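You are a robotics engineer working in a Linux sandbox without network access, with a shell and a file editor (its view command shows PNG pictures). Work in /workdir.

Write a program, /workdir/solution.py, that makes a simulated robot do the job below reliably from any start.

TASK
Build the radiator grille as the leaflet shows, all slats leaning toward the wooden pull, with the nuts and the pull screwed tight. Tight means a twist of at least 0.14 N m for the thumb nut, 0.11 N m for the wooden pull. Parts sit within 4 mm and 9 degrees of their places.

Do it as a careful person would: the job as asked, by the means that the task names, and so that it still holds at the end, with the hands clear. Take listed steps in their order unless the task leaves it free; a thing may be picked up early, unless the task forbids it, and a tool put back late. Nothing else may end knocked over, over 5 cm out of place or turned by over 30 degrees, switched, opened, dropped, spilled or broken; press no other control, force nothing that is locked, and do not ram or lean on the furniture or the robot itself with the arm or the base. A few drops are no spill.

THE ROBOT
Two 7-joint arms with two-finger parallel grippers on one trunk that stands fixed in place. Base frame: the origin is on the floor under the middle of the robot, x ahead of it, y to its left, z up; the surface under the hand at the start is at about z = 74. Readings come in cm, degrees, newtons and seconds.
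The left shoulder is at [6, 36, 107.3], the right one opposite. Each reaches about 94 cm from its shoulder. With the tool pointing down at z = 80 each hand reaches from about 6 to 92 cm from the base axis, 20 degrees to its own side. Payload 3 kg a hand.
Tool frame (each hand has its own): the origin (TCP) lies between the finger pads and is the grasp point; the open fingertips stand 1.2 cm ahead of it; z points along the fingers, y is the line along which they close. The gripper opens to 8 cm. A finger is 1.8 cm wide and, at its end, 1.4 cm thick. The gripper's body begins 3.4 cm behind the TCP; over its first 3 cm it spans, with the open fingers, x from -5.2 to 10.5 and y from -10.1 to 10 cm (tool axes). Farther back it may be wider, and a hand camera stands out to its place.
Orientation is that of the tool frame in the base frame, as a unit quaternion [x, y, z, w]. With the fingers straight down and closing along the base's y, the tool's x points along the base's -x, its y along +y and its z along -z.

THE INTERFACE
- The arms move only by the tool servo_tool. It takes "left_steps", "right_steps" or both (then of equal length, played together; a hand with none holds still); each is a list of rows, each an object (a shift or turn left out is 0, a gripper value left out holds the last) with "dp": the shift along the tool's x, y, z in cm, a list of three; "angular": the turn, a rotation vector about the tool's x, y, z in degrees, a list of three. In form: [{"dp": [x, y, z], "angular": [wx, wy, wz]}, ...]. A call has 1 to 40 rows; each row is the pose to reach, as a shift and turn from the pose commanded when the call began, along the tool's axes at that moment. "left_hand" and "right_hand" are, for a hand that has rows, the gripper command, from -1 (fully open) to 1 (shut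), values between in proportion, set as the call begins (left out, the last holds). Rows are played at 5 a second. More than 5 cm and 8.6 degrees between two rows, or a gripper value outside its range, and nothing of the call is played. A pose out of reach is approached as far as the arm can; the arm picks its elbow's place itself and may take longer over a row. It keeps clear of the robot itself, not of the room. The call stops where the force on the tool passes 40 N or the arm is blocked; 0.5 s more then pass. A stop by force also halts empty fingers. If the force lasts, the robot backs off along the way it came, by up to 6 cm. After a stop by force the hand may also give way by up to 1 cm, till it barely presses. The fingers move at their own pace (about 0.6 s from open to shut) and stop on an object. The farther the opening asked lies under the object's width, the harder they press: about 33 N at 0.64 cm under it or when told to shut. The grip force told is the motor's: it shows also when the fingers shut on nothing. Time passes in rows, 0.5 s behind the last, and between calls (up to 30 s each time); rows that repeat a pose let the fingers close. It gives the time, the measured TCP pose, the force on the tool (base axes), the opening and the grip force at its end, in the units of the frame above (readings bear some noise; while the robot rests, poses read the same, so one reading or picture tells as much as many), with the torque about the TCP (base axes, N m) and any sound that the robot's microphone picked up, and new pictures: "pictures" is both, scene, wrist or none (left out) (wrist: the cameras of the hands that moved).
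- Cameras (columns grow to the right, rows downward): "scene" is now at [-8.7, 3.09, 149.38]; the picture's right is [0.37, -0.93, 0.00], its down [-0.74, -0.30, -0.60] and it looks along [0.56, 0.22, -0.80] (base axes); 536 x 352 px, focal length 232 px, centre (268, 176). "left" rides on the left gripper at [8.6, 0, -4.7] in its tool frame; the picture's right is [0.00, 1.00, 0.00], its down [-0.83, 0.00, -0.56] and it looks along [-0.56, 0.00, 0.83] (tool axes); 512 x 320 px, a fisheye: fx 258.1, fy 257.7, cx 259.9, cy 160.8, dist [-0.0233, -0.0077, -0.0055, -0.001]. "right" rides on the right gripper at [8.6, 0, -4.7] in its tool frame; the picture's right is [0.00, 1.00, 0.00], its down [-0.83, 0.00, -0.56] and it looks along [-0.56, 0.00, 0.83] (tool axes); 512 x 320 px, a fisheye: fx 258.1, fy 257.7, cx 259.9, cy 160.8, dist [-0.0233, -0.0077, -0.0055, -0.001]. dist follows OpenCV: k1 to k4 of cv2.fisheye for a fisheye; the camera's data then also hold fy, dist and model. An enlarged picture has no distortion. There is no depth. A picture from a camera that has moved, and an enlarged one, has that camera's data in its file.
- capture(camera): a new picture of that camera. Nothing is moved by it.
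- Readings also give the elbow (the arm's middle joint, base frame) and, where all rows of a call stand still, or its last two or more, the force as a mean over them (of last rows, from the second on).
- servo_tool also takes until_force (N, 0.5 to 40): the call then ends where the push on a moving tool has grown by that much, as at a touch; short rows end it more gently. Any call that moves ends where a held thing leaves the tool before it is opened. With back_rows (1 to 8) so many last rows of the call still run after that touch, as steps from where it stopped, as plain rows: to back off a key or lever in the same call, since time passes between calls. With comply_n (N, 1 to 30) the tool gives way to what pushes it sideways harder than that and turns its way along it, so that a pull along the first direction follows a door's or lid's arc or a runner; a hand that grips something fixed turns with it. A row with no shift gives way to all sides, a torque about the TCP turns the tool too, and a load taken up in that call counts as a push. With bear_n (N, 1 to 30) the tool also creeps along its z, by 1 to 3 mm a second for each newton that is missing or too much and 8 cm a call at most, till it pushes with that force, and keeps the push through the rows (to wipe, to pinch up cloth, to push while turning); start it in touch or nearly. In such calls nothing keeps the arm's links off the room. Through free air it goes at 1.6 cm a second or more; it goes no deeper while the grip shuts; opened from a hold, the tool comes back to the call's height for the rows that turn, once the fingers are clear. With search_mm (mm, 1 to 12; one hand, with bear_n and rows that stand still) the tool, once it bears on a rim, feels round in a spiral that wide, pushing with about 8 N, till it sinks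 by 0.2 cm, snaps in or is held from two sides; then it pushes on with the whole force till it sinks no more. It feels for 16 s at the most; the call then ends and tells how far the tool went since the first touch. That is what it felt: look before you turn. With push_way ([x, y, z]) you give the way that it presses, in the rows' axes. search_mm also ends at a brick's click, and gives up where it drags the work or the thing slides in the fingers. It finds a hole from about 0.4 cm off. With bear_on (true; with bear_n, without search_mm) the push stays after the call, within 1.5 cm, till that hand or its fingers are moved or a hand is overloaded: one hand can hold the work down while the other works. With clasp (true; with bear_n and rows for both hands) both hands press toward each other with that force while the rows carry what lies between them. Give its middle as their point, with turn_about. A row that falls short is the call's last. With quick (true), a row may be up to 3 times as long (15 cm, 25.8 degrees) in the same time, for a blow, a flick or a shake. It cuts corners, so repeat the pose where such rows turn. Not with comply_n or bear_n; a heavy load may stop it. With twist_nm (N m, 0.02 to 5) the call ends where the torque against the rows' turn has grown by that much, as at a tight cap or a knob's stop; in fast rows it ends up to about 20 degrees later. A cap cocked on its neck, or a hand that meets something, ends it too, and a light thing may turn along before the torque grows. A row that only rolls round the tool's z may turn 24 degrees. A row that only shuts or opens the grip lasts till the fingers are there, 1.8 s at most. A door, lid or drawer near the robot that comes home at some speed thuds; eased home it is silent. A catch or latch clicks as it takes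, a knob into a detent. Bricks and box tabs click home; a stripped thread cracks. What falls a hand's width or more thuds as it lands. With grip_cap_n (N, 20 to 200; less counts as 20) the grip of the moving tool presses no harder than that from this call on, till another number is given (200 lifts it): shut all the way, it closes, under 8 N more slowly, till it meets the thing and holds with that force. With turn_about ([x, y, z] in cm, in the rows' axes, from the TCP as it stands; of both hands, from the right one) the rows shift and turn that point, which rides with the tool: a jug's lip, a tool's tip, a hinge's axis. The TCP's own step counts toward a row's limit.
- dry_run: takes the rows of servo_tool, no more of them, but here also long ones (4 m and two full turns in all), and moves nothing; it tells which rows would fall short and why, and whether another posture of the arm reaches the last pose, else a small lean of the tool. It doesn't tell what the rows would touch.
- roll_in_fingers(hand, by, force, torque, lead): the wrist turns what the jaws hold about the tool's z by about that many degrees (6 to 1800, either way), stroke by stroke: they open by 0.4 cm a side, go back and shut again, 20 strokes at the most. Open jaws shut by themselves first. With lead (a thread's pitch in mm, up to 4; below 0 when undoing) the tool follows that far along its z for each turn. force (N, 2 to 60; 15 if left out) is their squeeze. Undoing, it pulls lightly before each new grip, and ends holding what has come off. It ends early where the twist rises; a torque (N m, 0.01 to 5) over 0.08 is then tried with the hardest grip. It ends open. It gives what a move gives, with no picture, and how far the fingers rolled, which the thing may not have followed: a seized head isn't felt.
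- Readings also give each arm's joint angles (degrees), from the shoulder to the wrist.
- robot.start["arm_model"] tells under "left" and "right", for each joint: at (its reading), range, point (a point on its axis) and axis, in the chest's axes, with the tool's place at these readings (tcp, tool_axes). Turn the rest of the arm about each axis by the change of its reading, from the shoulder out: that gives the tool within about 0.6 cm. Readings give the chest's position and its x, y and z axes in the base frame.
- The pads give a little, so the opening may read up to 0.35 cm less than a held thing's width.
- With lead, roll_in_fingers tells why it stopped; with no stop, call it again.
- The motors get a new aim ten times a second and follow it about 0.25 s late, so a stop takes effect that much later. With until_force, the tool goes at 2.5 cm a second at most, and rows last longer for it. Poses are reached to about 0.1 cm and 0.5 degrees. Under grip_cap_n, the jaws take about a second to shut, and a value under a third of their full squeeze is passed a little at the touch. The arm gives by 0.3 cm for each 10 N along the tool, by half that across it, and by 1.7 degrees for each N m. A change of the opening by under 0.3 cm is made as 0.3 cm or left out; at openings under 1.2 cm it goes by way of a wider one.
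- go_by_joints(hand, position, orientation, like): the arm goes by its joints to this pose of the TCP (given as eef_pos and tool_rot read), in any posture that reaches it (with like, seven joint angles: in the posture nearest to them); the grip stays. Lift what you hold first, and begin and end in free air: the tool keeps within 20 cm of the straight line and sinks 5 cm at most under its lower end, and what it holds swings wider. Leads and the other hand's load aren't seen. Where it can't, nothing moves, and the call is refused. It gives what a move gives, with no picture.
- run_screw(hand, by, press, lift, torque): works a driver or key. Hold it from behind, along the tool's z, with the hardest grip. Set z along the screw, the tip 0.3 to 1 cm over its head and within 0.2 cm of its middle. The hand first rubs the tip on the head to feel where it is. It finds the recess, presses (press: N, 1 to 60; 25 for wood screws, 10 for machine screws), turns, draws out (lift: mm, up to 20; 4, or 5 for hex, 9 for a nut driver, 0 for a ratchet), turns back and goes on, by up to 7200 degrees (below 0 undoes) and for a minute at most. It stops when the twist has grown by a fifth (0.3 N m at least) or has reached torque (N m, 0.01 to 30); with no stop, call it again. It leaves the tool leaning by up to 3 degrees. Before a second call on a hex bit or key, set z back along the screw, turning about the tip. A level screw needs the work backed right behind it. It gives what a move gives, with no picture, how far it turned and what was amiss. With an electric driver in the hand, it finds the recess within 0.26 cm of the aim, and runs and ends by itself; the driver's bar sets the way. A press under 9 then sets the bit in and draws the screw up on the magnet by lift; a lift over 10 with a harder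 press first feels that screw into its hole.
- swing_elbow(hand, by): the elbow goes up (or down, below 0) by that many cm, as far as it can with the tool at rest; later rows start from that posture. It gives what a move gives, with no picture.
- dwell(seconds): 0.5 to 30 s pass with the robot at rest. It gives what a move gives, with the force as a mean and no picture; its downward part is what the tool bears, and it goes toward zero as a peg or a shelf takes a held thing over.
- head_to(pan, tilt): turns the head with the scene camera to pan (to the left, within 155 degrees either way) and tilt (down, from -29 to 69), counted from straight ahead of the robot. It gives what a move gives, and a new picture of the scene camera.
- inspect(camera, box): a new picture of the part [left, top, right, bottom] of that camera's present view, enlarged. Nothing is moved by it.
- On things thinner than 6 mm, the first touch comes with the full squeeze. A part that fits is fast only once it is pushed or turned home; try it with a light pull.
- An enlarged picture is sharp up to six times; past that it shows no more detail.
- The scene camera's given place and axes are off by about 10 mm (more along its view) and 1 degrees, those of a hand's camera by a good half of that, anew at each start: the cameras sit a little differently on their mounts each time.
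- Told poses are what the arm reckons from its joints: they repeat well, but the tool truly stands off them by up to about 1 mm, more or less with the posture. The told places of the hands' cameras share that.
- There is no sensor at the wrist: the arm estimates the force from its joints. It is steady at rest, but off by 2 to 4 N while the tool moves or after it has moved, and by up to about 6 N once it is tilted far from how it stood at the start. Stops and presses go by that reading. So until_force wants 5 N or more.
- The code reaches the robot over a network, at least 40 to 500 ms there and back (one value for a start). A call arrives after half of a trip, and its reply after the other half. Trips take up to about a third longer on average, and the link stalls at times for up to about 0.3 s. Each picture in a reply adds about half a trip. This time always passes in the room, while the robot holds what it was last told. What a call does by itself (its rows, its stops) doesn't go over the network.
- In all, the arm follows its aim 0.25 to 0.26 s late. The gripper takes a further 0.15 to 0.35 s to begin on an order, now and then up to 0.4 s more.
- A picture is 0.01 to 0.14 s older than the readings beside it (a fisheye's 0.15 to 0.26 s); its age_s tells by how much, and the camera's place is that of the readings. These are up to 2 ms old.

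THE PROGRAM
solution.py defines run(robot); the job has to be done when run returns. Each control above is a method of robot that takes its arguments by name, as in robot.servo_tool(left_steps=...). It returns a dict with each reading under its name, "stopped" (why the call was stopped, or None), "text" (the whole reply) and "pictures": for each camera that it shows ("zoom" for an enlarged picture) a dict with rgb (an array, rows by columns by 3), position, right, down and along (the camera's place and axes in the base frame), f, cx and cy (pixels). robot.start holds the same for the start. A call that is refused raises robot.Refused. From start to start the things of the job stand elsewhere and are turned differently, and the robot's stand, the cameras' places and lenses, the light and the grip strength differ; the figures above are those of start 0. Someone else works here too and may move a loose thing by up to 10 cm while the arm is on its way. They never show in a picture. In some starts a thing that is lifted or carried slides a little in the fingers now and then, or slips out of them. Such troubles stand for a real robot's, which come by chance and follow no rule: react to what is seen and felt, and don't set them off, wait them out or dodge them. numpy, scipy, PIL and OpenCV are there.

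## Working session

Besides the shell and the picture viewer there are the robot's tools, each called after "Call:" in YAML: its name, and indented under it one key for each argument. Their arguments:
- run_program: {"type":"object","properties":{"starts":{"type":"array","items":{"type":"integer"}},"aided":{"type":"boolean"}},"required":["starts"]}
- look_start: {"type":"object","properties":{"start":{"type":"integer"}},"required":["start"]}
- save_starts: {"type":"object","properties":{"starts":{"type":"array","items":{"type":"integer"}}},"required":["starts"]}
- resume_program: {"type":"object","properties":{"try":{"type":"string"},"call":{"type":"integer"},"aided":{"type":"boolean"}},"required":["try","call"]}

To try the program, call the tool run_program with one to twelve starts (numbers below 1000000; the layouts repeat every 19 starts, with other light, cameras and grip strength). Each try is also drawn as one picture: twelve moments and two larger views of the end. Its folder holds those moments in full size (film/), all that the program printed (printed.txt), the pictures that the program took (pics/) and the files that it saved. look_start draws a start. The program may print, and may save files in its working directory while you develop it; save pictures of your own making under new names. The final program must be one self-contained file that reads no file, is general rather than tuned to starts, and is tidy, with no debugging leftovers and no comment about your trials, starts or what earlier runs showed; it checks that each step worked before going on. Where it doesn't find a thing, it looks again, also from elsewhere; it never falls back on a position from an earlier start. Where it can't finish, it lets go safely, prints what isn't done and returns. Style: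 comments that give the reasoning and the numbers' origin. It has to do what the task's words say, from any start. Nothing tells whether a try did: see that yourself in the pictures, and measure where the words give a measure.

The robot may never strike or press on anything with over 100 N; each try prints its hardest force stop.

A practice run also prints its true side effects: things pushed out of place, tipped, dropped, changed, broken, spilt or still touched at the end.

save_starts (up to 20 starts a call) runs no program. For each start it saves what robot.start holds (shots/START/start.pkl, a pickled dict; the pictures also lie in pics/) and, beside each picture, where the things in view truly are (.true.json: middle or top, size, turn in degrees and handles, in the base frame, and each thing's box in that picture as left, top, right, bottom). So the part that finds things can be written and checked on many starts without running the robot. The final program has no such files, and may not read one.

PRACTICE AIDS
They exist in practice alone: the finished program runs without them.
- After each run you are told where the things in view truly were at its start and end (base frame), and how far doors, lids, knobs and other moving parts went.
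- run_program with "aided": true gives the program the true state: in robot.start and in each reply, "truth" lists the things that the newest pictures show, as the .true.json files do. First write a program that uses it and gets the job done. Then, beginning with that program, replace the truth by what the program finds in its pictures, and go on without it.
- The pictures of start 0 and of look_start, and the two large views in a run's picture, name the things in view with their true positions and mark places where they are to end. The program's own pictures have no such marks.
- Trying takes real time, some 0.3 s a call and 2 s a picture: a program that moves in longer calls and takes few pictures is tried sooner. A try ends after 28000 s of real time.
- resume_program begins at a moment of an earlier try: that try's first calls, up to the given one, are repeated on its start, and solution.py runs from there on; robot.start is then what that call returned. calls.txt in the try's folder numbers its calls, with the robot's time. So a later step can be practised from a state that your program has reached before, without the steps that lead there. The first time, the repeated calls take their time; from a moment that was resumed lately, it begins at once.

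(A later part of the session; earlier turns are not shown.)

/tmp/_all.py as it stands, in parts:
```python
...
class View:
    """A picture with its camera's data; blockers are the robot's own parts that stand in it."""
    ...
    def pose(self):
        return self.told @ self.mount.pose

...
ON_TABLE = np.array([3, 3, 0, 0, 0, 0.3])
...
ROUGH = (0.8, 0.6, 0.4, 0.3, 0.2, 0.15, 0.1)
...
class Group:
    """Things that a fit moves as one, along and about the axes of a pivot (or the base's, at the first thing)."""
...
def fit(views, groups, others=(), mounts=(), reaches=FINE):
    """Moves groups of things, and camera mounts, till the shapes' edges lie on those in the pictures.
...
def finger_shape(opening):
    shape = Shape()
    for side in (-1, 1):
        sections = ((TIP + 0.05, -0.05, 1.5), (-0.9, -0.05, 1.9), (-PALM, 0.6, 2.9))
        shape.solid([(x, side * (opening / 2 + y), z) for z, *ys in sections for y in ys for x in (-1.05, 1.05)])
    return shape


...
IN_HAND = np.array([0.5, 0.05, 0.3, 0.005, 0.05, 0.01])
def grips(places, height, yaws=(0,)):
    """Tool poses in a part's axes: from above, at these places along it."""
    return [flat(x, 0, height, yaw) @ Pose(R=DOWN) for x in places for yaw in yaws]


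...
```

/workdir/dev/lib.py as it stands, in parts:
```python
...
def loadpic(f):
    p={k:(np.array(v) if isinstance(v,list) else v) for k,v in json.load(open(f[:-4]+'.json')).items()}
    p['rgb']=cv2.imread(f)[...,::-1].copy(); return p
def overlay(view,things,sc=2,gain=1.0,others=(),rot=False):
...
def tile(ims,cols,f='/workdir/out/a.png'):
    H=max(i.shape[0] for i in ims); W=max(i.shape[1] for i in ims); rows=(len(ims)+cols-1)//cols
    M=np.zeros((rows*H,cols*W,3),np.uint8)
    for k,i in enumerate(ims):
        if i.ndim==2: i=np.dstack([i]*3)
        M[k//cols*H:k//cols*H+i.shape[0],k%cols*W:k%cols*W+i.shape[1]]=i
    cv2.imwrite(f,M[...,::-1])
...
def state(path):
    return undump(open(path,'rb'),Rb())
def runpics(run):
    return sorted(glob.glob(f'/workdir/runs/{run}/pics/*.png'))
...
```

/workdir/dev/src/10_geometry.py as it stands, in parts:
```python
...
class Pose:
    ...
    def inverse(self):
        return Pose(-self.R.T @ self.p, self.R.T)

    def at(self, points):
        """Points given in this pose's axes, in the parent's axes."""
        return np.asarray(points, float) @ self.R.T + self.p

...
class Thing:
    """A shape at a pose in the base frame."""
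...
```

```bash
cd /workdir; head -42 runs/018_start3/printed.txt | cut -c1-190; cd dev; cat > /tmp/v.py <<'E'
import sys; sys.path.insert(0,'/workdir/dev')
from lib import *
fs=runpics('018_start3'); print([f[-13:] for f in fs])
def g(f):
    im=(255*(cv2.imread(f)[::-1,::-1,::-1]/255.)**0.6).astype(np.uint8); s=min(1,330/im.shape[0]); return cv2.resize(im,None,fx=s,fy=s,interpolation=cv2.INTER_AREA)
tile([g(f) for f in fs[-12:] if 1][1:3]+[g(f) for f in fs[-8:-6]]+[g(f) for f in fs[-5:]],3)
E
python3 /tmp/v.py
```

```text
choose left strip [ 50.39 -17.53  75.2 ] grip [0.   0.   1.35] 178 seat [ 0.  -7.4  4.4] 89 cost 1.58
left travel [ 48.39 -17.45  88.  ] cost 0.31 [[52. 36. -0. 96.  0. 48. 49.]]
   servo 1 [ 48.41 -17.45  88.01] err [ 0.02 -0.    0.01] [-0.11  0.12 -0.21] F [0.  0.5 1.3] w 3.02 0.0
take share 1.0 [ 50.28 -17.45  75.2 ] -2.14 moved (np.float64(0.13461218632288463), np.float64(0.2504338003678682))
   servo 5 [ 50.26 -17.49  79.04] err [-0.02 -0.04 -0.01] [-0.11  0.12  0.04] F [-2.1 -1.2  3.6] w 3.02 0.0
   servo 10 [ 50.29 -17.45  76.55] err [0.01 0.   0.  ] [-0.11  0.12  0.04] F [-2.3 -1.2  4.7] w 3.02 0.1
   servo 1 [ 50.28 -17.45  76.56] err [0.   0.   0.01] [-0.11  0.12  0.04] F [-2.3 -1.2  4.7] w 2.11 29.3
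hold [ 0.   -0.01 -0.01 -0.   -0.    0.  ]
   servo 6 [ 50.28 -17.47  88.03] err [ 0.   -0.02  0.03] [-0.11  0.12  0.04] F [-0.6  0.2  1. ] w 2.11 28.7
left travel [47.83 12.32 88.  ] cost 0.94 [[ 28.   8.   2. 141.  -0.  31. -61.]]
work [0.92 1.  ] frame moved [ 0.02  0.15 -0.  ] 0.22 slid [-0.    0.02  0.  ] [0.01 0.04 0.11]
   servo 4 [47.84 12.4  82.14] err [ 0.01 -0.04 -0.01] [-0.09 -0.21 -0.17] F [-1.2 -1.1  4.1] w 2.09 29.2
   servo 8 [47.86 12.42 80.93] err [ 0.03 -0.02 -0.02] [-0.09 -0.21 -0.17] F [ 0.3 -0.9  3.1] w 2.09 29.3
short 0.04
   servo 5 [47.85 12.45 79.84] err [ 0.02  0.01 -0.01] [-0.09 -0.21 -0.17] F [-0.8 -1.6  3.6] w 2.09 28.9
short 0.02
   servo 1 [47.85 12.46 79.85] err [0.02 0.02 0.  ] [-0.09 -0.21 -0.17] F [-0.7 -1.4  4.1] w 2.99 0.1
   servo 2 [47.87 12.43 82.8 ] err [ 0.04 -0.02 -0.05] [-0.09 -0.21 -0.17] F [-0.2 -1.   1.9] w 2.99 0.1
   servo 3 [47.82 14.44 87.99] err [-0.03 -0.01 -0.01] [-0.09 -0.21 -0.17] F [ 0.4 -1.6  0.1] w 2.99 0.0
confirm 0.94 [-0.03  0.01 -0.01 -0.   -0.    0.  ]
choose left strip [ 50.59 -12.14  75.2 ] grip [0.   0.   1.35] 178 seat [0.  7.4 4.4] 89 cost 6.71
left travel [ 48.59 -12.06  88.  ] cost 0.91 [[ 51.  30.  -2. 106.   2.  44.  45.]]
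   servo 1 [ 48.56 -12.02  87.99] err [-0.03  0.04 -0.01] [-0.11  0.23 -0.1 ] F [-0.7  1.5  3. ] w 2.99 0.0
take share 1.0 [ 50.52 -12.04  75.2 ] -2.14 moved (np.float64(0.12653798204160907), np.float64(0.25338780193202715))
   servo 5 [ 50.55 -12.    79.03] err [ 0.03  0.04 -0.02] [-0.11  0.35  0.16] F [-0.7 -1.2  3.3] w 2.99 0.1
   servo 10 [ 50.54 -12.09  76.5 ] err [ 0.02 -0.05 -0.05] [-0.11  0.23  0.16] F [-0.5  1.3  3.8] w 2.99 0.0
   servo 1 [ 50.55 -12.09  76.52] err [ 0.03 -0.05 -0.03] [-0.11  0.23  0.16] F [-0.5  1.3  3.7] w 2.12 29.5
hold [-0.03  0.05  0.03 -0.   -0.    0.  ]
   servo 6 [ 50.51 -12.04  87.96] err [-0.01 -0.   -0.04] [-0.22  0.35  0.16] F [-0.6 -0.6  1.6] w 2.12 29.4
left travel [62.65 12.28 88.  ] cost 0.82 [[ 21.  26.   2. 113.  -1.  41. -67.]]
work [0.91 1.  ] frame moved [ 0.   -0.05 -0.  ] 0.07 slid [-0.01  0.04  0.01] [0.02 0.23 0.1 ]
   servo 4 [62.61 12.26 82.04] err [-0.    0.02 -0.1 ] [ 0.06 -0.01 -0.17] F [-0.4  0.8  3.3] w 2.12 29.0
   servo 8 [62.6  12.2  80.92] err [-0.01 -0.04 -0.02] [ 0.06 -0.01  0.15] F [-0.4 -1.6  3.5] w 2.12 29.1
short 0.05
   [servo_tool 516s] stopped in row 5 (left hand): the force on the tool changed by as much as was asked; the commanded pose now lies on the row's line, as far along as the tool got
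   servo 5 [62.62 12.19 80.33] err [ 0.01 -0.05  0.49] [-0.02 -0.26 -0.01] F [-2.  -1.3  3.3] w 2.12 29.3
short 0.49
   servo 1 [62.62 12.19 80.33] err [0. 0. 0.] [ 0.   -0.    0.16] F [-1.7 -1.1  2.5] w 3.02 0.1
   servo 2 [62.56 12.26 83.24] err [-0.06  0.04 -0.09] [ 0.   -0.    0.16] F [-1.2 -0.2  1.2] w 3.02 0.1
   servo 3 [62.64 14.26 87.93] err [-0.    0.04 -0.05] [0.08 0.08 0.16] F [-0.2 -1.6  1.3] w 3.02 0.0
confirm 0.87 [-0.05 -0.04  0.36 -0.    0.01 -0.  ]
choose right nut [ 55.97 -27.12  74.  ] grip [0.  0.  1.3] 118 seat [-16.2  -7.4   5.2] -91 cost 4.23
['/336_left.png', '/341_zoom.png', '/348_left.png', '/357_left.png', '/361_zoom.png', '/368_left.png', '/377_left.png', '/382_zoom.png', '390_right.png', '/391_zoom.png', '/394_zoom.png', '/397_zoom.png', '/401_zoom.png']
```

View /workdir/out/a.png

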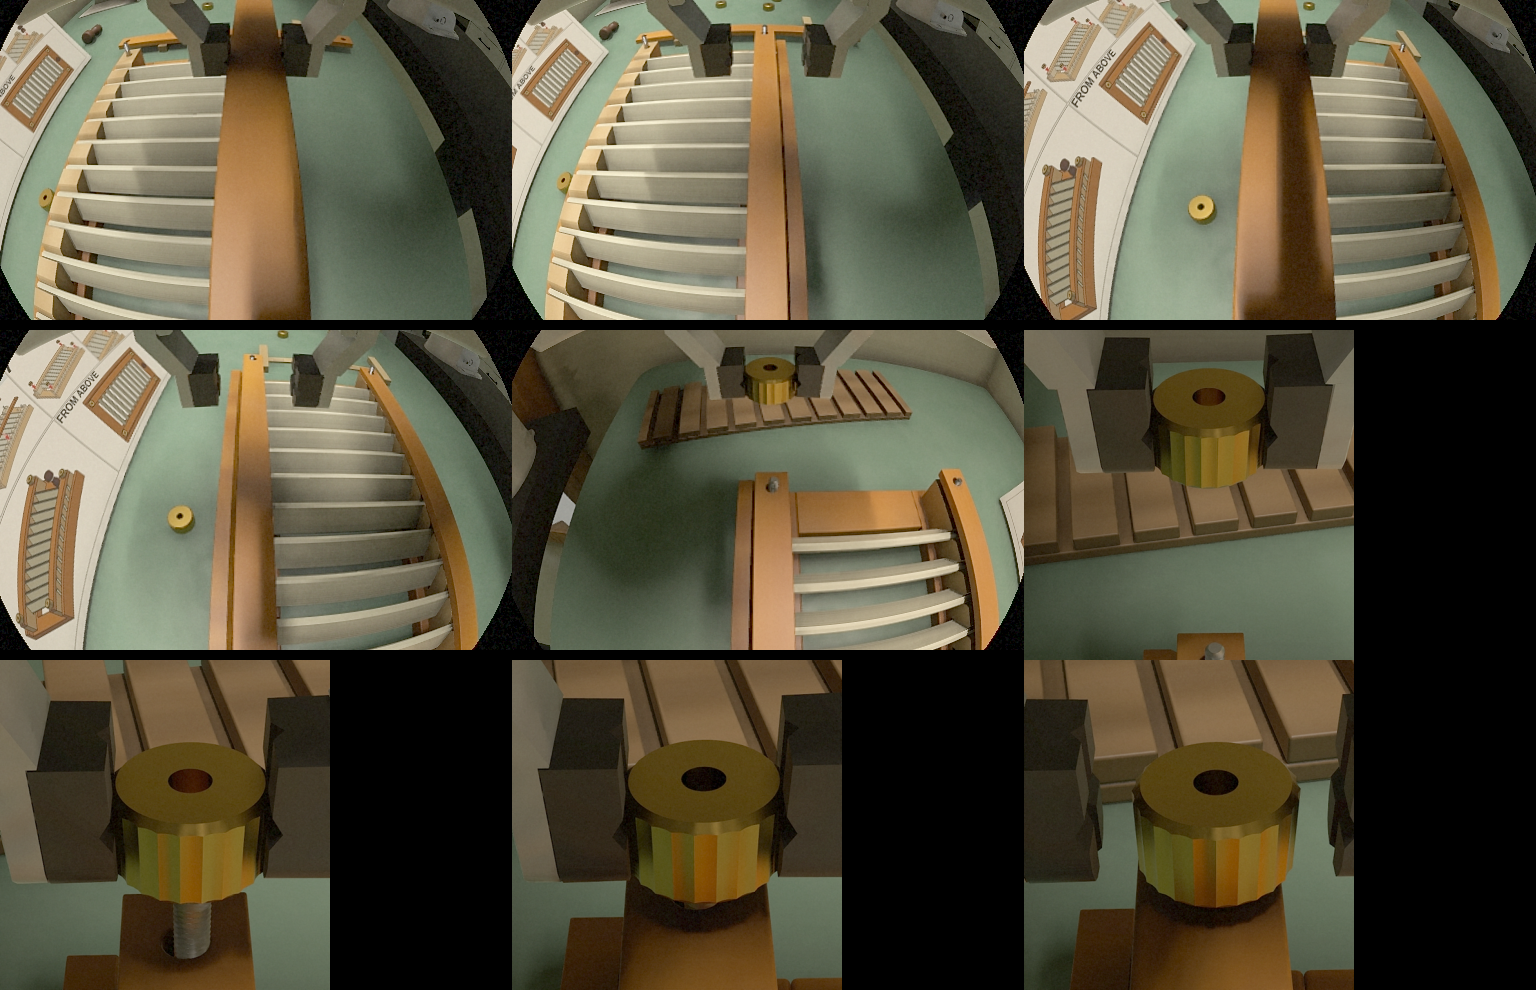

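```bash
cd /workdir/dev; cat > /tmp/v.py <<'E'
import sys; sys.path.insert(0,'/workdir/dev')
from lib import *
import copy
def go(n,tool,spread,drop):
    F=state('/workdir/runs/018_start3/s3.pkl'); B=F.bench; arm=F.body.left
    f=[x for x in runpics('018_start3') if n in x][0]; p=loadpic(f)
    v=View(p,arm.mount); T=v.told@arm.told_camera.inverse()
    v.blockers=[Thing('f',finger_shape(2.1),T)]
    st=B.fitted[-drop]; B.fitted=B.fitted[:-drop]
    st.pose=T@grips([0],1.35)[0].inverse()
    g=Group([B.frame,*B.fitted],spread); h=Group([st],IN_HAND,T)
    sh=fit([v],[g,h],B.things+[st],reaches=ROUGH[2:])
    rel=B.frame.pose.inverse()@st.pose
    print(n,np.round(sh,2),'frame',B.frame.pose.p,round(B.frame.pose.yaw,2),B.frame.pose.R[:2,2]*57.3,'ends in frame',rel.at([(-16.2,0,0),(16.2,0,0)]).ravel())
    return overlay(v,[B.frame,st],2,1.3,B.fitted,rot=True)
for n,d in (('348',2),('368',1)):
    go(n,0,ON_TABLE,d); im=go(n,0,np.array([3,3,.3,.01,.01,.3]),d)
f=[x for x in runpics('018_start3') if '377' in x][0]
z=cv2.resize((255*(cv2.imread(f)[::-1,::-1,::-1]/255.)**0.6).astype(np.uint8)[10:90,212:292],None,fx=6,fy=6,interpolation=cv2.INTER_CUBIC)
tile([im[:,200:],z],2)
E
python3 /tmp/v.py
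```

```text
348 [0.92 1.  ] frame [55.252 12.362 74.   ] -90.63 [-0.  0.] ends in frame [-16.183  -7.412  12.729  16.216  -7.347  12.574]
348 [0.92 1.  ] frame [55.27  12.365 73.973] -90.57 [-0.135 -0.159] ends in frame [-16.224  -7.383  12.728  16.176  -7.353  12.664]
368 [0.91 1.  ] frame [55.253 12.309 74.   ] -90.56 [-0.  0.] ends in frame [-16.358   7.357  12.743  16.041   7.452  12.576]
368 [0.9 1. ] frame [55.227 12.3   73.963] -90.57 [0.241 0.009] ends in frame [-16.366   7.325  12.814  16.033   7.429  12.641]
```

View /workdir/out/a.png

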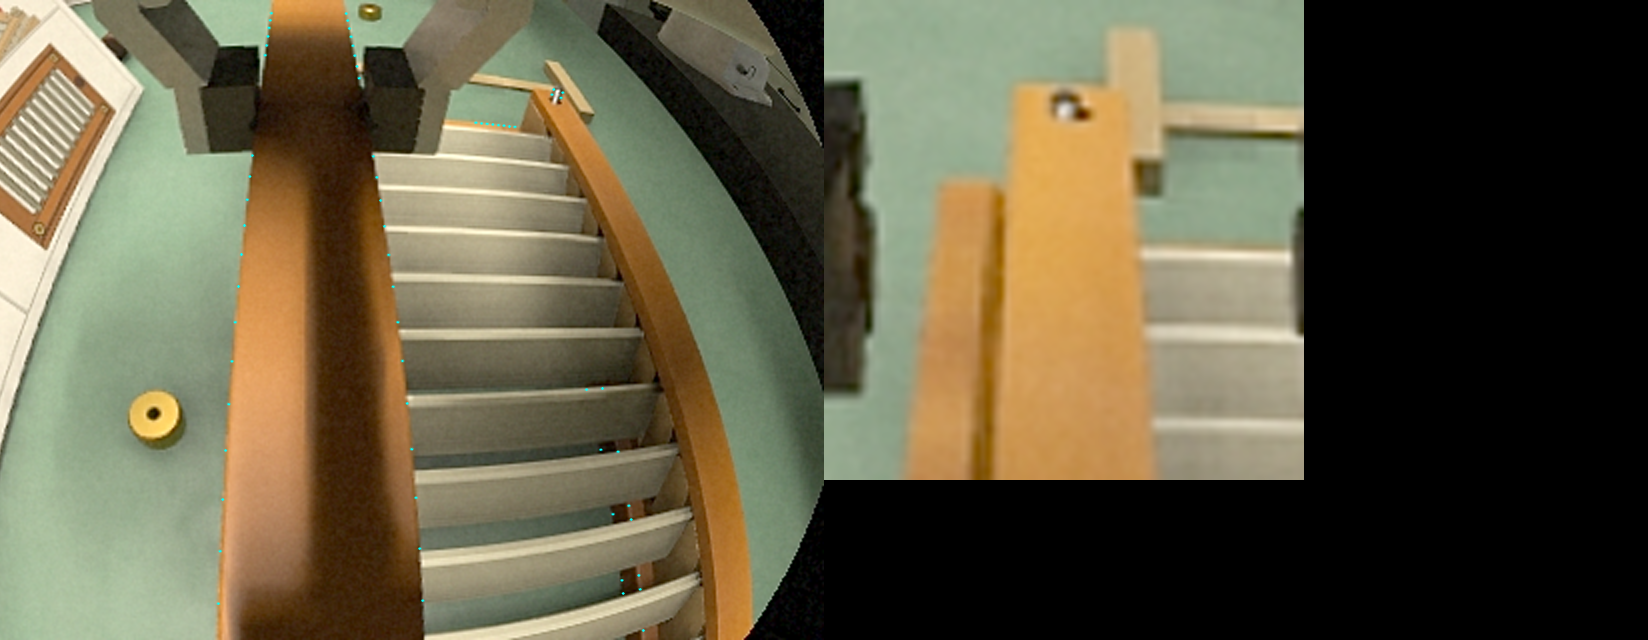

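```bash
cd /workdir; sed -n '369,376p' runs/018_start3/calls.txt; cat > solution.py <<'E'
import numpy as np
def run(robot):
    def show(r): print(r['clock'],r['left_eef_pos'],r['left_contact_force'],r['left_moment'],r['stopped'])
    show(robot.start)
    rows=[]
    for k in range(24):
        a=k*2*np.pi/8; r=0.08+0.12*k/24
        rows.append({'dp':[r*np.cos(a),r*np.sin(a),0.15],'angular':[0,0,0.4*np.sin(a*0.6)]})
    rows.append({'dp':[0,0,0.15]})
    show(robot.servo_tool(left_steps=rows))
    show(robot.servo_tool(left_steps=[{'dp':[0,0,0.05*k]} for k in range(1,8)],until_force=7))
    show(robot.servo_tool(left_steps=[{'dp':[0,0,0]}],left_hand=0.25))
E
```

```text
(no output)
```

```bash
cd /workdir; wc -l runs/018_start3/calls.txt; grep -E "^(31[0-9]|32[0-9]) " runs/018_start3/calls.txt
```

```text
353 runs/018_start3/calls.txt
310 490.9 s servo_tool
311 492.0 s dwell
312 492.2 s capture
313 495.8 s go_by_joints
314 496.6 s servo_tool
315 497.7 s dwell
316 497.9 s inspect
317 499.6 s servo_tool
318 502.3 s servo_tool
319 503.5 s servo_tool
320 505.4 s servo_tool
321 508.8 s go_by_joints
322 509.9 s dwell
323 510.1 s capture
324 511.7 s servo_tool
325 514.0 s servo_tool
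326 515.7 s servo_tool
327 516.9 s servo_tool
328 518.0 s servo_tool
329 519.2 s servo_tool
```

Call:
resume_program:
  try: "018_start3"
  call: 326

```text
start 3: the program ran to its end; ended at 525 s after 3 calls; force stops 0; side effects: none; picture: runs/019_start3/film.png
truly, at the start (base frame, cm): grille frame middle [55.3, 12.2, 77.1], turned -91.0 degrees; slotted rail middle [34.4, 10.4, 75.5], turned -91.0 degrees; cover strip middle [50.5, -12.1, 75.6], turned -2.0 degrees; slotted rail middle [42.2, 15.4, 75.5], turned -90.0 degrees; cover strip middle [50.3, -17.5, 75.6], turned -2.0 degrees; louvre slat middle [34.6, 42.7, 75.8], turned 8.0 degrees; louvre slat middle [37.5, 43.2, 75.8], turned 8.0 degrees; louvre slat middle [40.5, 43.6, 75.8], turned 8.0 degrees; louvre slat middle [43.5, 44.0, 75.8], turned 8.0 degrees; louvre slat middle [46.4, 44.4, 75.8], turned 8.0 degrees; louvre slat middle [49.4, 44.9, 75.8], turned 8.0 degrees; louvre slat middle [52.4, 45.3, 75.8], turned 8.0 degrees; louvre slat middle [55.4, 45.7, 75.8], turned 8.0 degrees; louvre slat middle [58.3, 46.2, 75.8], turned 8.0 degrees; louvre slat middle [61.3, 46.6, 75.8], turned 8.0 degrees; louvre slat middle [64.3, 47.0, 75.8], turned 8.0 degrees
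truly, at the end (base frame, cm): grille frame middle [55.2, 12.3, 77.1], turned -91.0 degrees; slotted rail middle [62.6, 12.2, 76.9], turned -91.0 degrees; cover strip middle [62.6, 12.2, 78.8], turned -91.0 degrees; slotted rail middle [47.8, 12.4, 76.9], turned -91.0 degrees; cover strip middle [47.8, 12.4, 78.8], turned -91.0 degrees; louvre slat middle [54.9, -0.7, 77.1], turned 89.0 degrees; louvre slat middle [55.0, 1.9, 77.1], turned 89.0 degrees; louvre slat middle [55.0, 4.5, 77.1], turned -91.0 degrees; louvre slat middle [55.0, 7.1, 77.1], turned 89.0 degrees; louvre slat middle [55.1, 9.7, 77.1], turned -91.0 degrees; louvre slat middle [55.2, 17.5, 77.1], turned -91.0 degrees; louvre slat middle [55.4, 25.3, 77.1], turned 89.0 degrees; louvre slat middle [55.2, 12.3, 77.1], turned -91.0 degrees; louvre slat middle [55.2, 14.9, 77.1], turned -91.0 degrees; louvre slat middle [55.3, 20.1, 77.1], turned -91.0 degrees; louvre slat middle [55.3, 22.7, 77.1], turned 89.0 degrees
515.7 [62.63, 12.21, 80.33] [-2.0, -1.3, 3.3] [-0.2, -0.12, -0.02] stopped in row 5 (left hand): the force on the tool changed by as much as was asked; the commanded pose now lies on the row's line, as far along as the tool got
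521.3 [62.6, 12.19, 80.09] [-1.8, -0.3, 2.7] [-0.12, -0.14, 0.02] None
523.4 [62.62, 12.2, 79.79] [-2.1, 0.3, 4.3] [-0.38, -0.02, -0.15] None
524.6 [62.62, 12.2, 79.8] [-1.7, -0.2, 3.4] [-0.14, -0.04, -0.09] None
```

```bash
cd /workdir; cat > solution.py <<'E'
import numpy as np
def run(robot):
    def show(r): print([l for l in r['text'].splitlines() if not l.startswith(('left','chest','head','right_elb','right_cont'))])
    for k in range(3):
        r=robot.roll_in_fingers(hand='right',by=1800 if k<2 else 90,force=15,torque=0.2,lead=1.0); show(r)
        robot.inspect(camera='right',box=[210,200,310,320])
E
```

```text
(no output)
```

Call:
resume_program:
  try: "018_start3"
  call: 353

```text
start 3: the program ran to its end; ended at 732 s after 6 calls; force stops 0; side effects: none; picture: runs/020_start3/film.png
truly, at the start (base frame, cm): grille frame middle [55.3, 12.2, 77.1], turned -91.0 degrees; slotted rail middle [34.4, 10.4, 75.5], turned -91.0 degrees; cover strip middle [50.5, -12.1, 75.6], turned -2.0 degrees; slotted rail middle [42.2, 15.4, 75.5], turned -90.0 degrees; cover strip middle [50.3, -17.5, 75.6], turned -2.0 degrees; louvre slat middle [34.6, 42.7, 75.8], turned 8.0 degrees; louvre slat middle [37.5, 43.2, 75.8], turned 8.0 degrees; louvre slat middle [40.5, 43.6, 75.8], turned 8.0 degrees; louvre slat middle [43.5, 44.0, 75.8], turned 8.0 degrees; louvre slat middle [46.4, 44.4, 75.8], turned 8.0 degrees; louvre slat middle [49.4, 44.9, 75.8], turned 8.0 degrees; louvre slat middle [52.4, 45.3, 75.8], turned 8.0 degrees; louvre slat middle [55.4, 45.7, 75.8], turned 8.0 degrees; louvre slat middle [58.3, 46.2, 75.8], turned 8.0 degrees; louvre slat middle [61.3, 46.6, 75.8], turned 8.0 degrees; louvre slat middle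 [64.3, 47.0, 75.8], turned 8.0 degrees
truly, at the end (base frame, cm): grille frame middle [55.2, 12.2, 77.1], turned -91.0 degrees; slotted rail middle [62.6, 12.2, 76.9], turned -91.0 degrees; cover strip middle [62.5, 12.2, 79.4], turned -91.0 degrees; slotted rail middle [47.8, 12.3, 76.9], turned -91.0 degrees; cover strip middle [47.8, 12.3, 78.8], turned -90.0 degrees; louvre slat middle [55.0, -0.7, 77.1], turned 89.0 degrees; louvre slat middle [55.0, 1.9, 77.1], turned 89.0 degrees; louvre slat middle [55.0, 4.5, 77.1], turned -91.0 degrees; louvre slat middle [55.0, 7.1, 77.1], turned 89.0 degrees; louvre slat middle [55.2, 9.7, 77.1], turned -91.0 degrees; louvre slat middle [55.3, 17.5, 77.1], turned -91.0 degrees; louvre slat middle [55.3, 25.3, 77.1], turned 89.0 degrees; louvre slat middle [55.2, 12.3, 77.1], turned -91.0 degrees; louvre slat middle [55.2, 14.9, 77.1], turned -91.0 degrees; louvre slat middle [55.3, 20.1, 77.1], turned -91.0 degrees; louvre slat middle [55.3, 22.7, 77.1], turned 89.0 degrees
['clock: 662.7', 'right_eef_pos: [48.1, 28.49, 80.59]', 'right_tool_rot: [0.433, 0.901, -0.007, 0.0]', 'right_mean force: [0.9, -0.16, 3.14]', 'right_moment: [-0.16, 0.19, 0.11]', 'right_grip_width: 3.26', 'right_gripper_force: 0.2', 'right_joint angles: [61.1, 61.8, -6.9, 61.0, 6.9, 58.4, 105.5]', 'fingers rolled: 1040.0', 'strokes: 7']
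['clock: 716.8', 'right_eef_pos: [48.02, 28.5, 80.5]', 'right_tool_rot: [0.915, -0.404, 0.002, 0.005]', 'right_mean force: [-1.35, 0.32, 1.65]', 'right_moment: [-0.06, -0.25, 0.08]', 'right_grip_width: 3.31', 'right_gripper_force: 0.1', 'right_joint angles: [43.8, 63.7, 22.1, 61.1, -23.3, 59.7, -66.0]', 'fingers rolled: 389.0', 'strokes: 6', 'stopped: the twist at the wrist rose to the torque asked for']
['clock: 732.1', 'right_eef_pos: [48.02, 28.45, 80.51]', 'right_tool_rot: [-0.564, 0.826, -0.004, -0.005]', 'right_mean force: [0.5, -1.5, 2.93]', 'right_moment: [0.1, 0.01, 0.1]', 'right_grip_width: 3.38', 'right_gripper_force: 0.1', 'right_joint angles: [49.5, 62.1, 12.2, 61.3, -12.9, 58.6, -6.5]', 'fingers rolled: 62.0', 'strokes: 3', 'stopped: the twist at the wrist rose to the torque asked for']
```

```bash
cd /workdir; cat > solution.py <<'E'
import numpy as np,time
from scipy.spatial.transform import Rotation
def run(robot):
    def yaw(r):
        R=Rotation.from_quat(r['right_tool_rot']).as_matrix(); return np.degrees(np.arctan2(R[1,0],R[0,0]))
    def show(r): print(round(time.time()-t0),[l for l in r['text'].splitlines() if not l.startswith(('left','chest','head','right_elb','right_cont','right_tool','right_joint'))])
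    t0=time.time()
    for k in range(2):
        r=robot.roll_in_fingers(hand='right',by=1800,force=15,torque=0.2,lead=1.0); show(r)
    def step(a,**o):
        r=robot.servo_tool(right_steps=[{'angular':[0,0,a]}]*2,**o); return r
    out=[]
    for a in (-5,-5,-5,2,2,2,2,2):
        r=step(a); out.append((round(yaw(r),1),r['right_moment'][2]))
    print('free',out)
    r=robot.servo_tool(right_steps=[{'angular':[0,0,0]}],right_hand=1); show(r)
    out=[]
    for k in range(50):
        r=step(1.5 if k<24 else 4); out.append((round(yaw(r),1),r['right_moment'][2]))
        if k%8==0: robot.inspect(camera='right',box=[215,225,305,300])
        if 'crack' in r['text'] or r['stopped']: show(r)
    print('held',out); show(r)
E
```

```text
(no output)
```

Call:
resume_program:
  try: "018_start3"
  call: 353

```text
start 3: the program ran to its end; ended at 784 s after 68 calls; force stops 0; side effects: rg nut3 is still touched; picture: runs/021_start3/film.png
truly, at the start (base frame, cm): grille frame middle [55.3, 12.2, 77.1], turned -91.0 degrees; slotted rail middle [34.4, 10.4, 75.5], turned -91.0 degrees; cover strip middle [50.5, -12.1, 75.6], turned -2.0 degrees; slotted rail middle [42.2, 15.4, 75.5], turned -90.0 degrees; cover strip middle [50.3, -17.5, 75.6], turned -2.0 degrees; louvre slat middle [34.6, 42.7, 75.8], turned 8.0 degrees; louvre slat middle [37.5, 43.2, 75.8], turned 8.0 degrees; louvre slat middle [40.5, 43.6, 75.8], turned 8.0 degrees; louvre slat middle [43.5, 44.0, 75.8], turned 8.0 degrees; louvre slat middle [46.4, 44.4, 75.8], turned 8.0 degrees; louvre slat middle [49.4, 44.9, 75.8], turned 8.0 degrees; louvre slat middle [52.4, 45.3, 75.8], turned 8.0 degrees; louvre slat middle [55.4, 45.7, 75.8], turned 8.0 degrees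; louvre slat middle [58.3, 46.2, 75.8], turned 8.0 degrees; louvre slat middle [61.3, 46.6, 75.8], turned 8.0 degrees; louvre slat middle [64.3, 47.0, 75.8], turned 8.0 degrees
truly, at the end (base frame, cm): grille frame middle [55.3, 12.1, 77.1], turned -91.0 degrees; slotted rail middle [62.6, 12.0, 76.9], turned -91.0 degrees; cover strip middle [62.6, 12.0, 78.8], turned -91.0 degrees; slotted rail middle [47.9, 12.3, 76.9], turned -91.0 degrees; cover strip middle [47.8, 12.1, 78.8], turned -91.0 degrees; louvre slat middle [55.0, -0.8, 77.1], turned 89.0 degrees; louvre slat middle [55.0, 1.8, 77.1], turned 89.0 degrees; louvre slat middle [55.1, 4.4, 77.1], turned -91.0 degrees; louvre slat middle [55.1, 7.0, 77.1], turned 89.0 degrees; louvre slat middle [55.2, 9.6, 77.1], turned -91.0 degrees; louvre slat middle [55.4, 17.4, 77.1], turned -91.0 degrees; louvre slat middle [55.5, 25.2, 77.1], turned 89.0 degrees; louvre slat middle [55.3, 12.2, 77.1], turned -91.0 degrees; louvre slat middle [55.3, 14.8, 77.1], turned -91.0 degrees; louvre slat middle [55.4, 20.0, 77.1], turned -91.0 degrees; louvre slat middle [55.5, 22.6, 77.1], turned 89.0 degrees
ht_moment: [-0.16, 0.19, 0.11]', 'right_grip_width: 3.26', 'right_gripper_force: 0.0', 'fingers rolled: 1040.0', 'strokes: 7']
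290 ['clock: 719.9', 'right_eef_pos: [48.06, 28.44, 80.49]', 'right_mean force: [-0.92, -0.29, 3.31]', 'right_moment: [-0.09, -0.05, -0.06]', 'right_grip_width: 3.28', 'right_gripper_force: 0.1', 'fingers rolled: 463.0', 'strokes: 7', 'stopped: the twist at the wrist rose to the torque asked for']
free [(np.float64(-65.7), 0.0), (np.float64(-60.7), -0.01), (np.float64(-55.6), 0.16), (np.float64(-57.6), 0.08), (np.float64(-59.5), 0.11), (np.float64(-61.7), 0.16), (np.float64(-63.5), 0.07), (np.float64(-65.7), 0.02)]
301 ['clock: 729.6', 'right_eef_pos: [48.07, 28.42, 80.5]', 'right_mean force: [0.09, 0.2, 2.52]', 'right_moment: [-0.03, -0.13, 0.12]', 'right_grip_width: 2.05', 'right_gripper_force: 28.8', "right joints allow a turn about the tool's z of: [180.0, -170.0]"]
held [(np.float64(-66.7), 0.15), (np.float64(-68.1), 0.17), (np.float64(-69.6), 0.33), (np.float64(-71.0), 0.38), (np.float64(-72.8), 0.18), (np.float64(-74.2), 0.31), (np.float64(-75.5), 0.4), (np.float64(-77.3), 0.23), (np.float64(-78.6), 0.19), (np.float64(-80.2), 0.15), (np.float64(-81.7), 0.19), (np.float64(-83.2), 0.3), (np.float64(-84.8), 0.31), (np.float64(-86.2), 0.31), (np.float64(-87.7), 0.25), (np.float64(-89.1), 0.13), (np.float64(-91.0), 0.21), (np.float64(-92.3), 0.13), (np.float64(-93.9), 0.21), (np.float64(-95.4), 0.2), (np.float64(-96.8), 0.11), (np.float64(-98.4), 0.07), (np.float64(-100.1), 0.07), (np.float64(-101.8), 0.15), (np.float64(-105.5), 0.06), (np.float64(-109.2), 0.22), (np.float64(-113.0), 0.25), (np.float64(-117.0), 0.28), (np.float64(-121.3), 0.3), (np.float64(-125.2), 0.27), (np.float64(-129.4), 0.38), (np.float64(-133.6), 0.07), (np.float64(-137.7), 0.01), (np.float64(-141.8), 0.01), (np.float64(-145.3), 0.18), (np.float64(-148.9), 0.36), (np.float64(-153.1), 0.33), (np.float64(-157.4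), 0.27), (np.float64(-161.1), 0.25), (np.float64(-165.5), 0.27), (np.float64(-169.4), 0.09), (np.float64(-173.5), 0.2), (np.float64(-177.7), 0.08), (np.float64(178.7), 0.21), (np.float64(175.1), 0.26), (np.float64(170.9), 0.34), (np.float64(166.7), 0.03), (np.float64(162.6), 0.18), (np.float64(158.6), 0.1), (np.float64(154.5), 0.15)]
510 ['clock: 783.6', 'right_eef_pos: [48.12, 28.49, 80.52]', 'right_moment: [-0.34, -0.06, 0.15]', 'right_grip_width: 2.11', 'right_gripper_force: 29.4', "right joints allow a turn about the tool's z of: [40.0, -310.0]"]
```

```bash
cd /workdir/dev; head -c 600 ../runs/021_start3/printed.txt; cat > /tmp/v.py <<'E'
import sys; sys.path.insert(0,'/workdir/dev')
from lib import *
fs=runpics('021_start3'); print([f[-13:] for f in fs])
def g(f):
    im=(255*(cv2.imread(f)[::-1,::-1,::-1]/255.)**0.6).astype(np.uint8); s=380/im.shape[1]; return cv2.resize(im,None,fx=s,fy=s,interpolation=cv2.INTER_AREA)
tile([g(f) for f in fs[-7:]],4)
E
python3 /tmp/v.py
```

```text
134 ['clock: 662.7', 'right_eef_pos: [48.1, 28.52, 80.56]', 'right_mean force: [0.9, -0.16, 3.14]', 'right_moment: [-0.16, 0.19, 0.11]', 'right_grip_width: 3.26', 'right_gripper_force: 0.0', 'fingers rolled: 1040.0', 'strokes: 7']
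290 ['clock: 719.9', 'right_eef_pos: [48.06, 28.44, 80.49]', 'right_mean force: [-0.92, -0.29, 3.31]', 'right_moment: [-0.09, -0.05, -0.06]', 'right_grip_width: 3.28', 'right_gripper_force: 0.1', 'fingers rolled: 463.0', 'strokes: 7', 'stopped: the twist at the wrist rose to the torque asked for']
free [(np.float64(-65.7), 0.0), (np.float64(-60.7), -0.01), (np.float6['/402_zoom.png', '/417_zoom.png', '/426_zoom.png', '/435_zoom.png', '/444_zoom.png', '/454_zoom.png', '/463_zoom.png', '/472_zoom.png']
```

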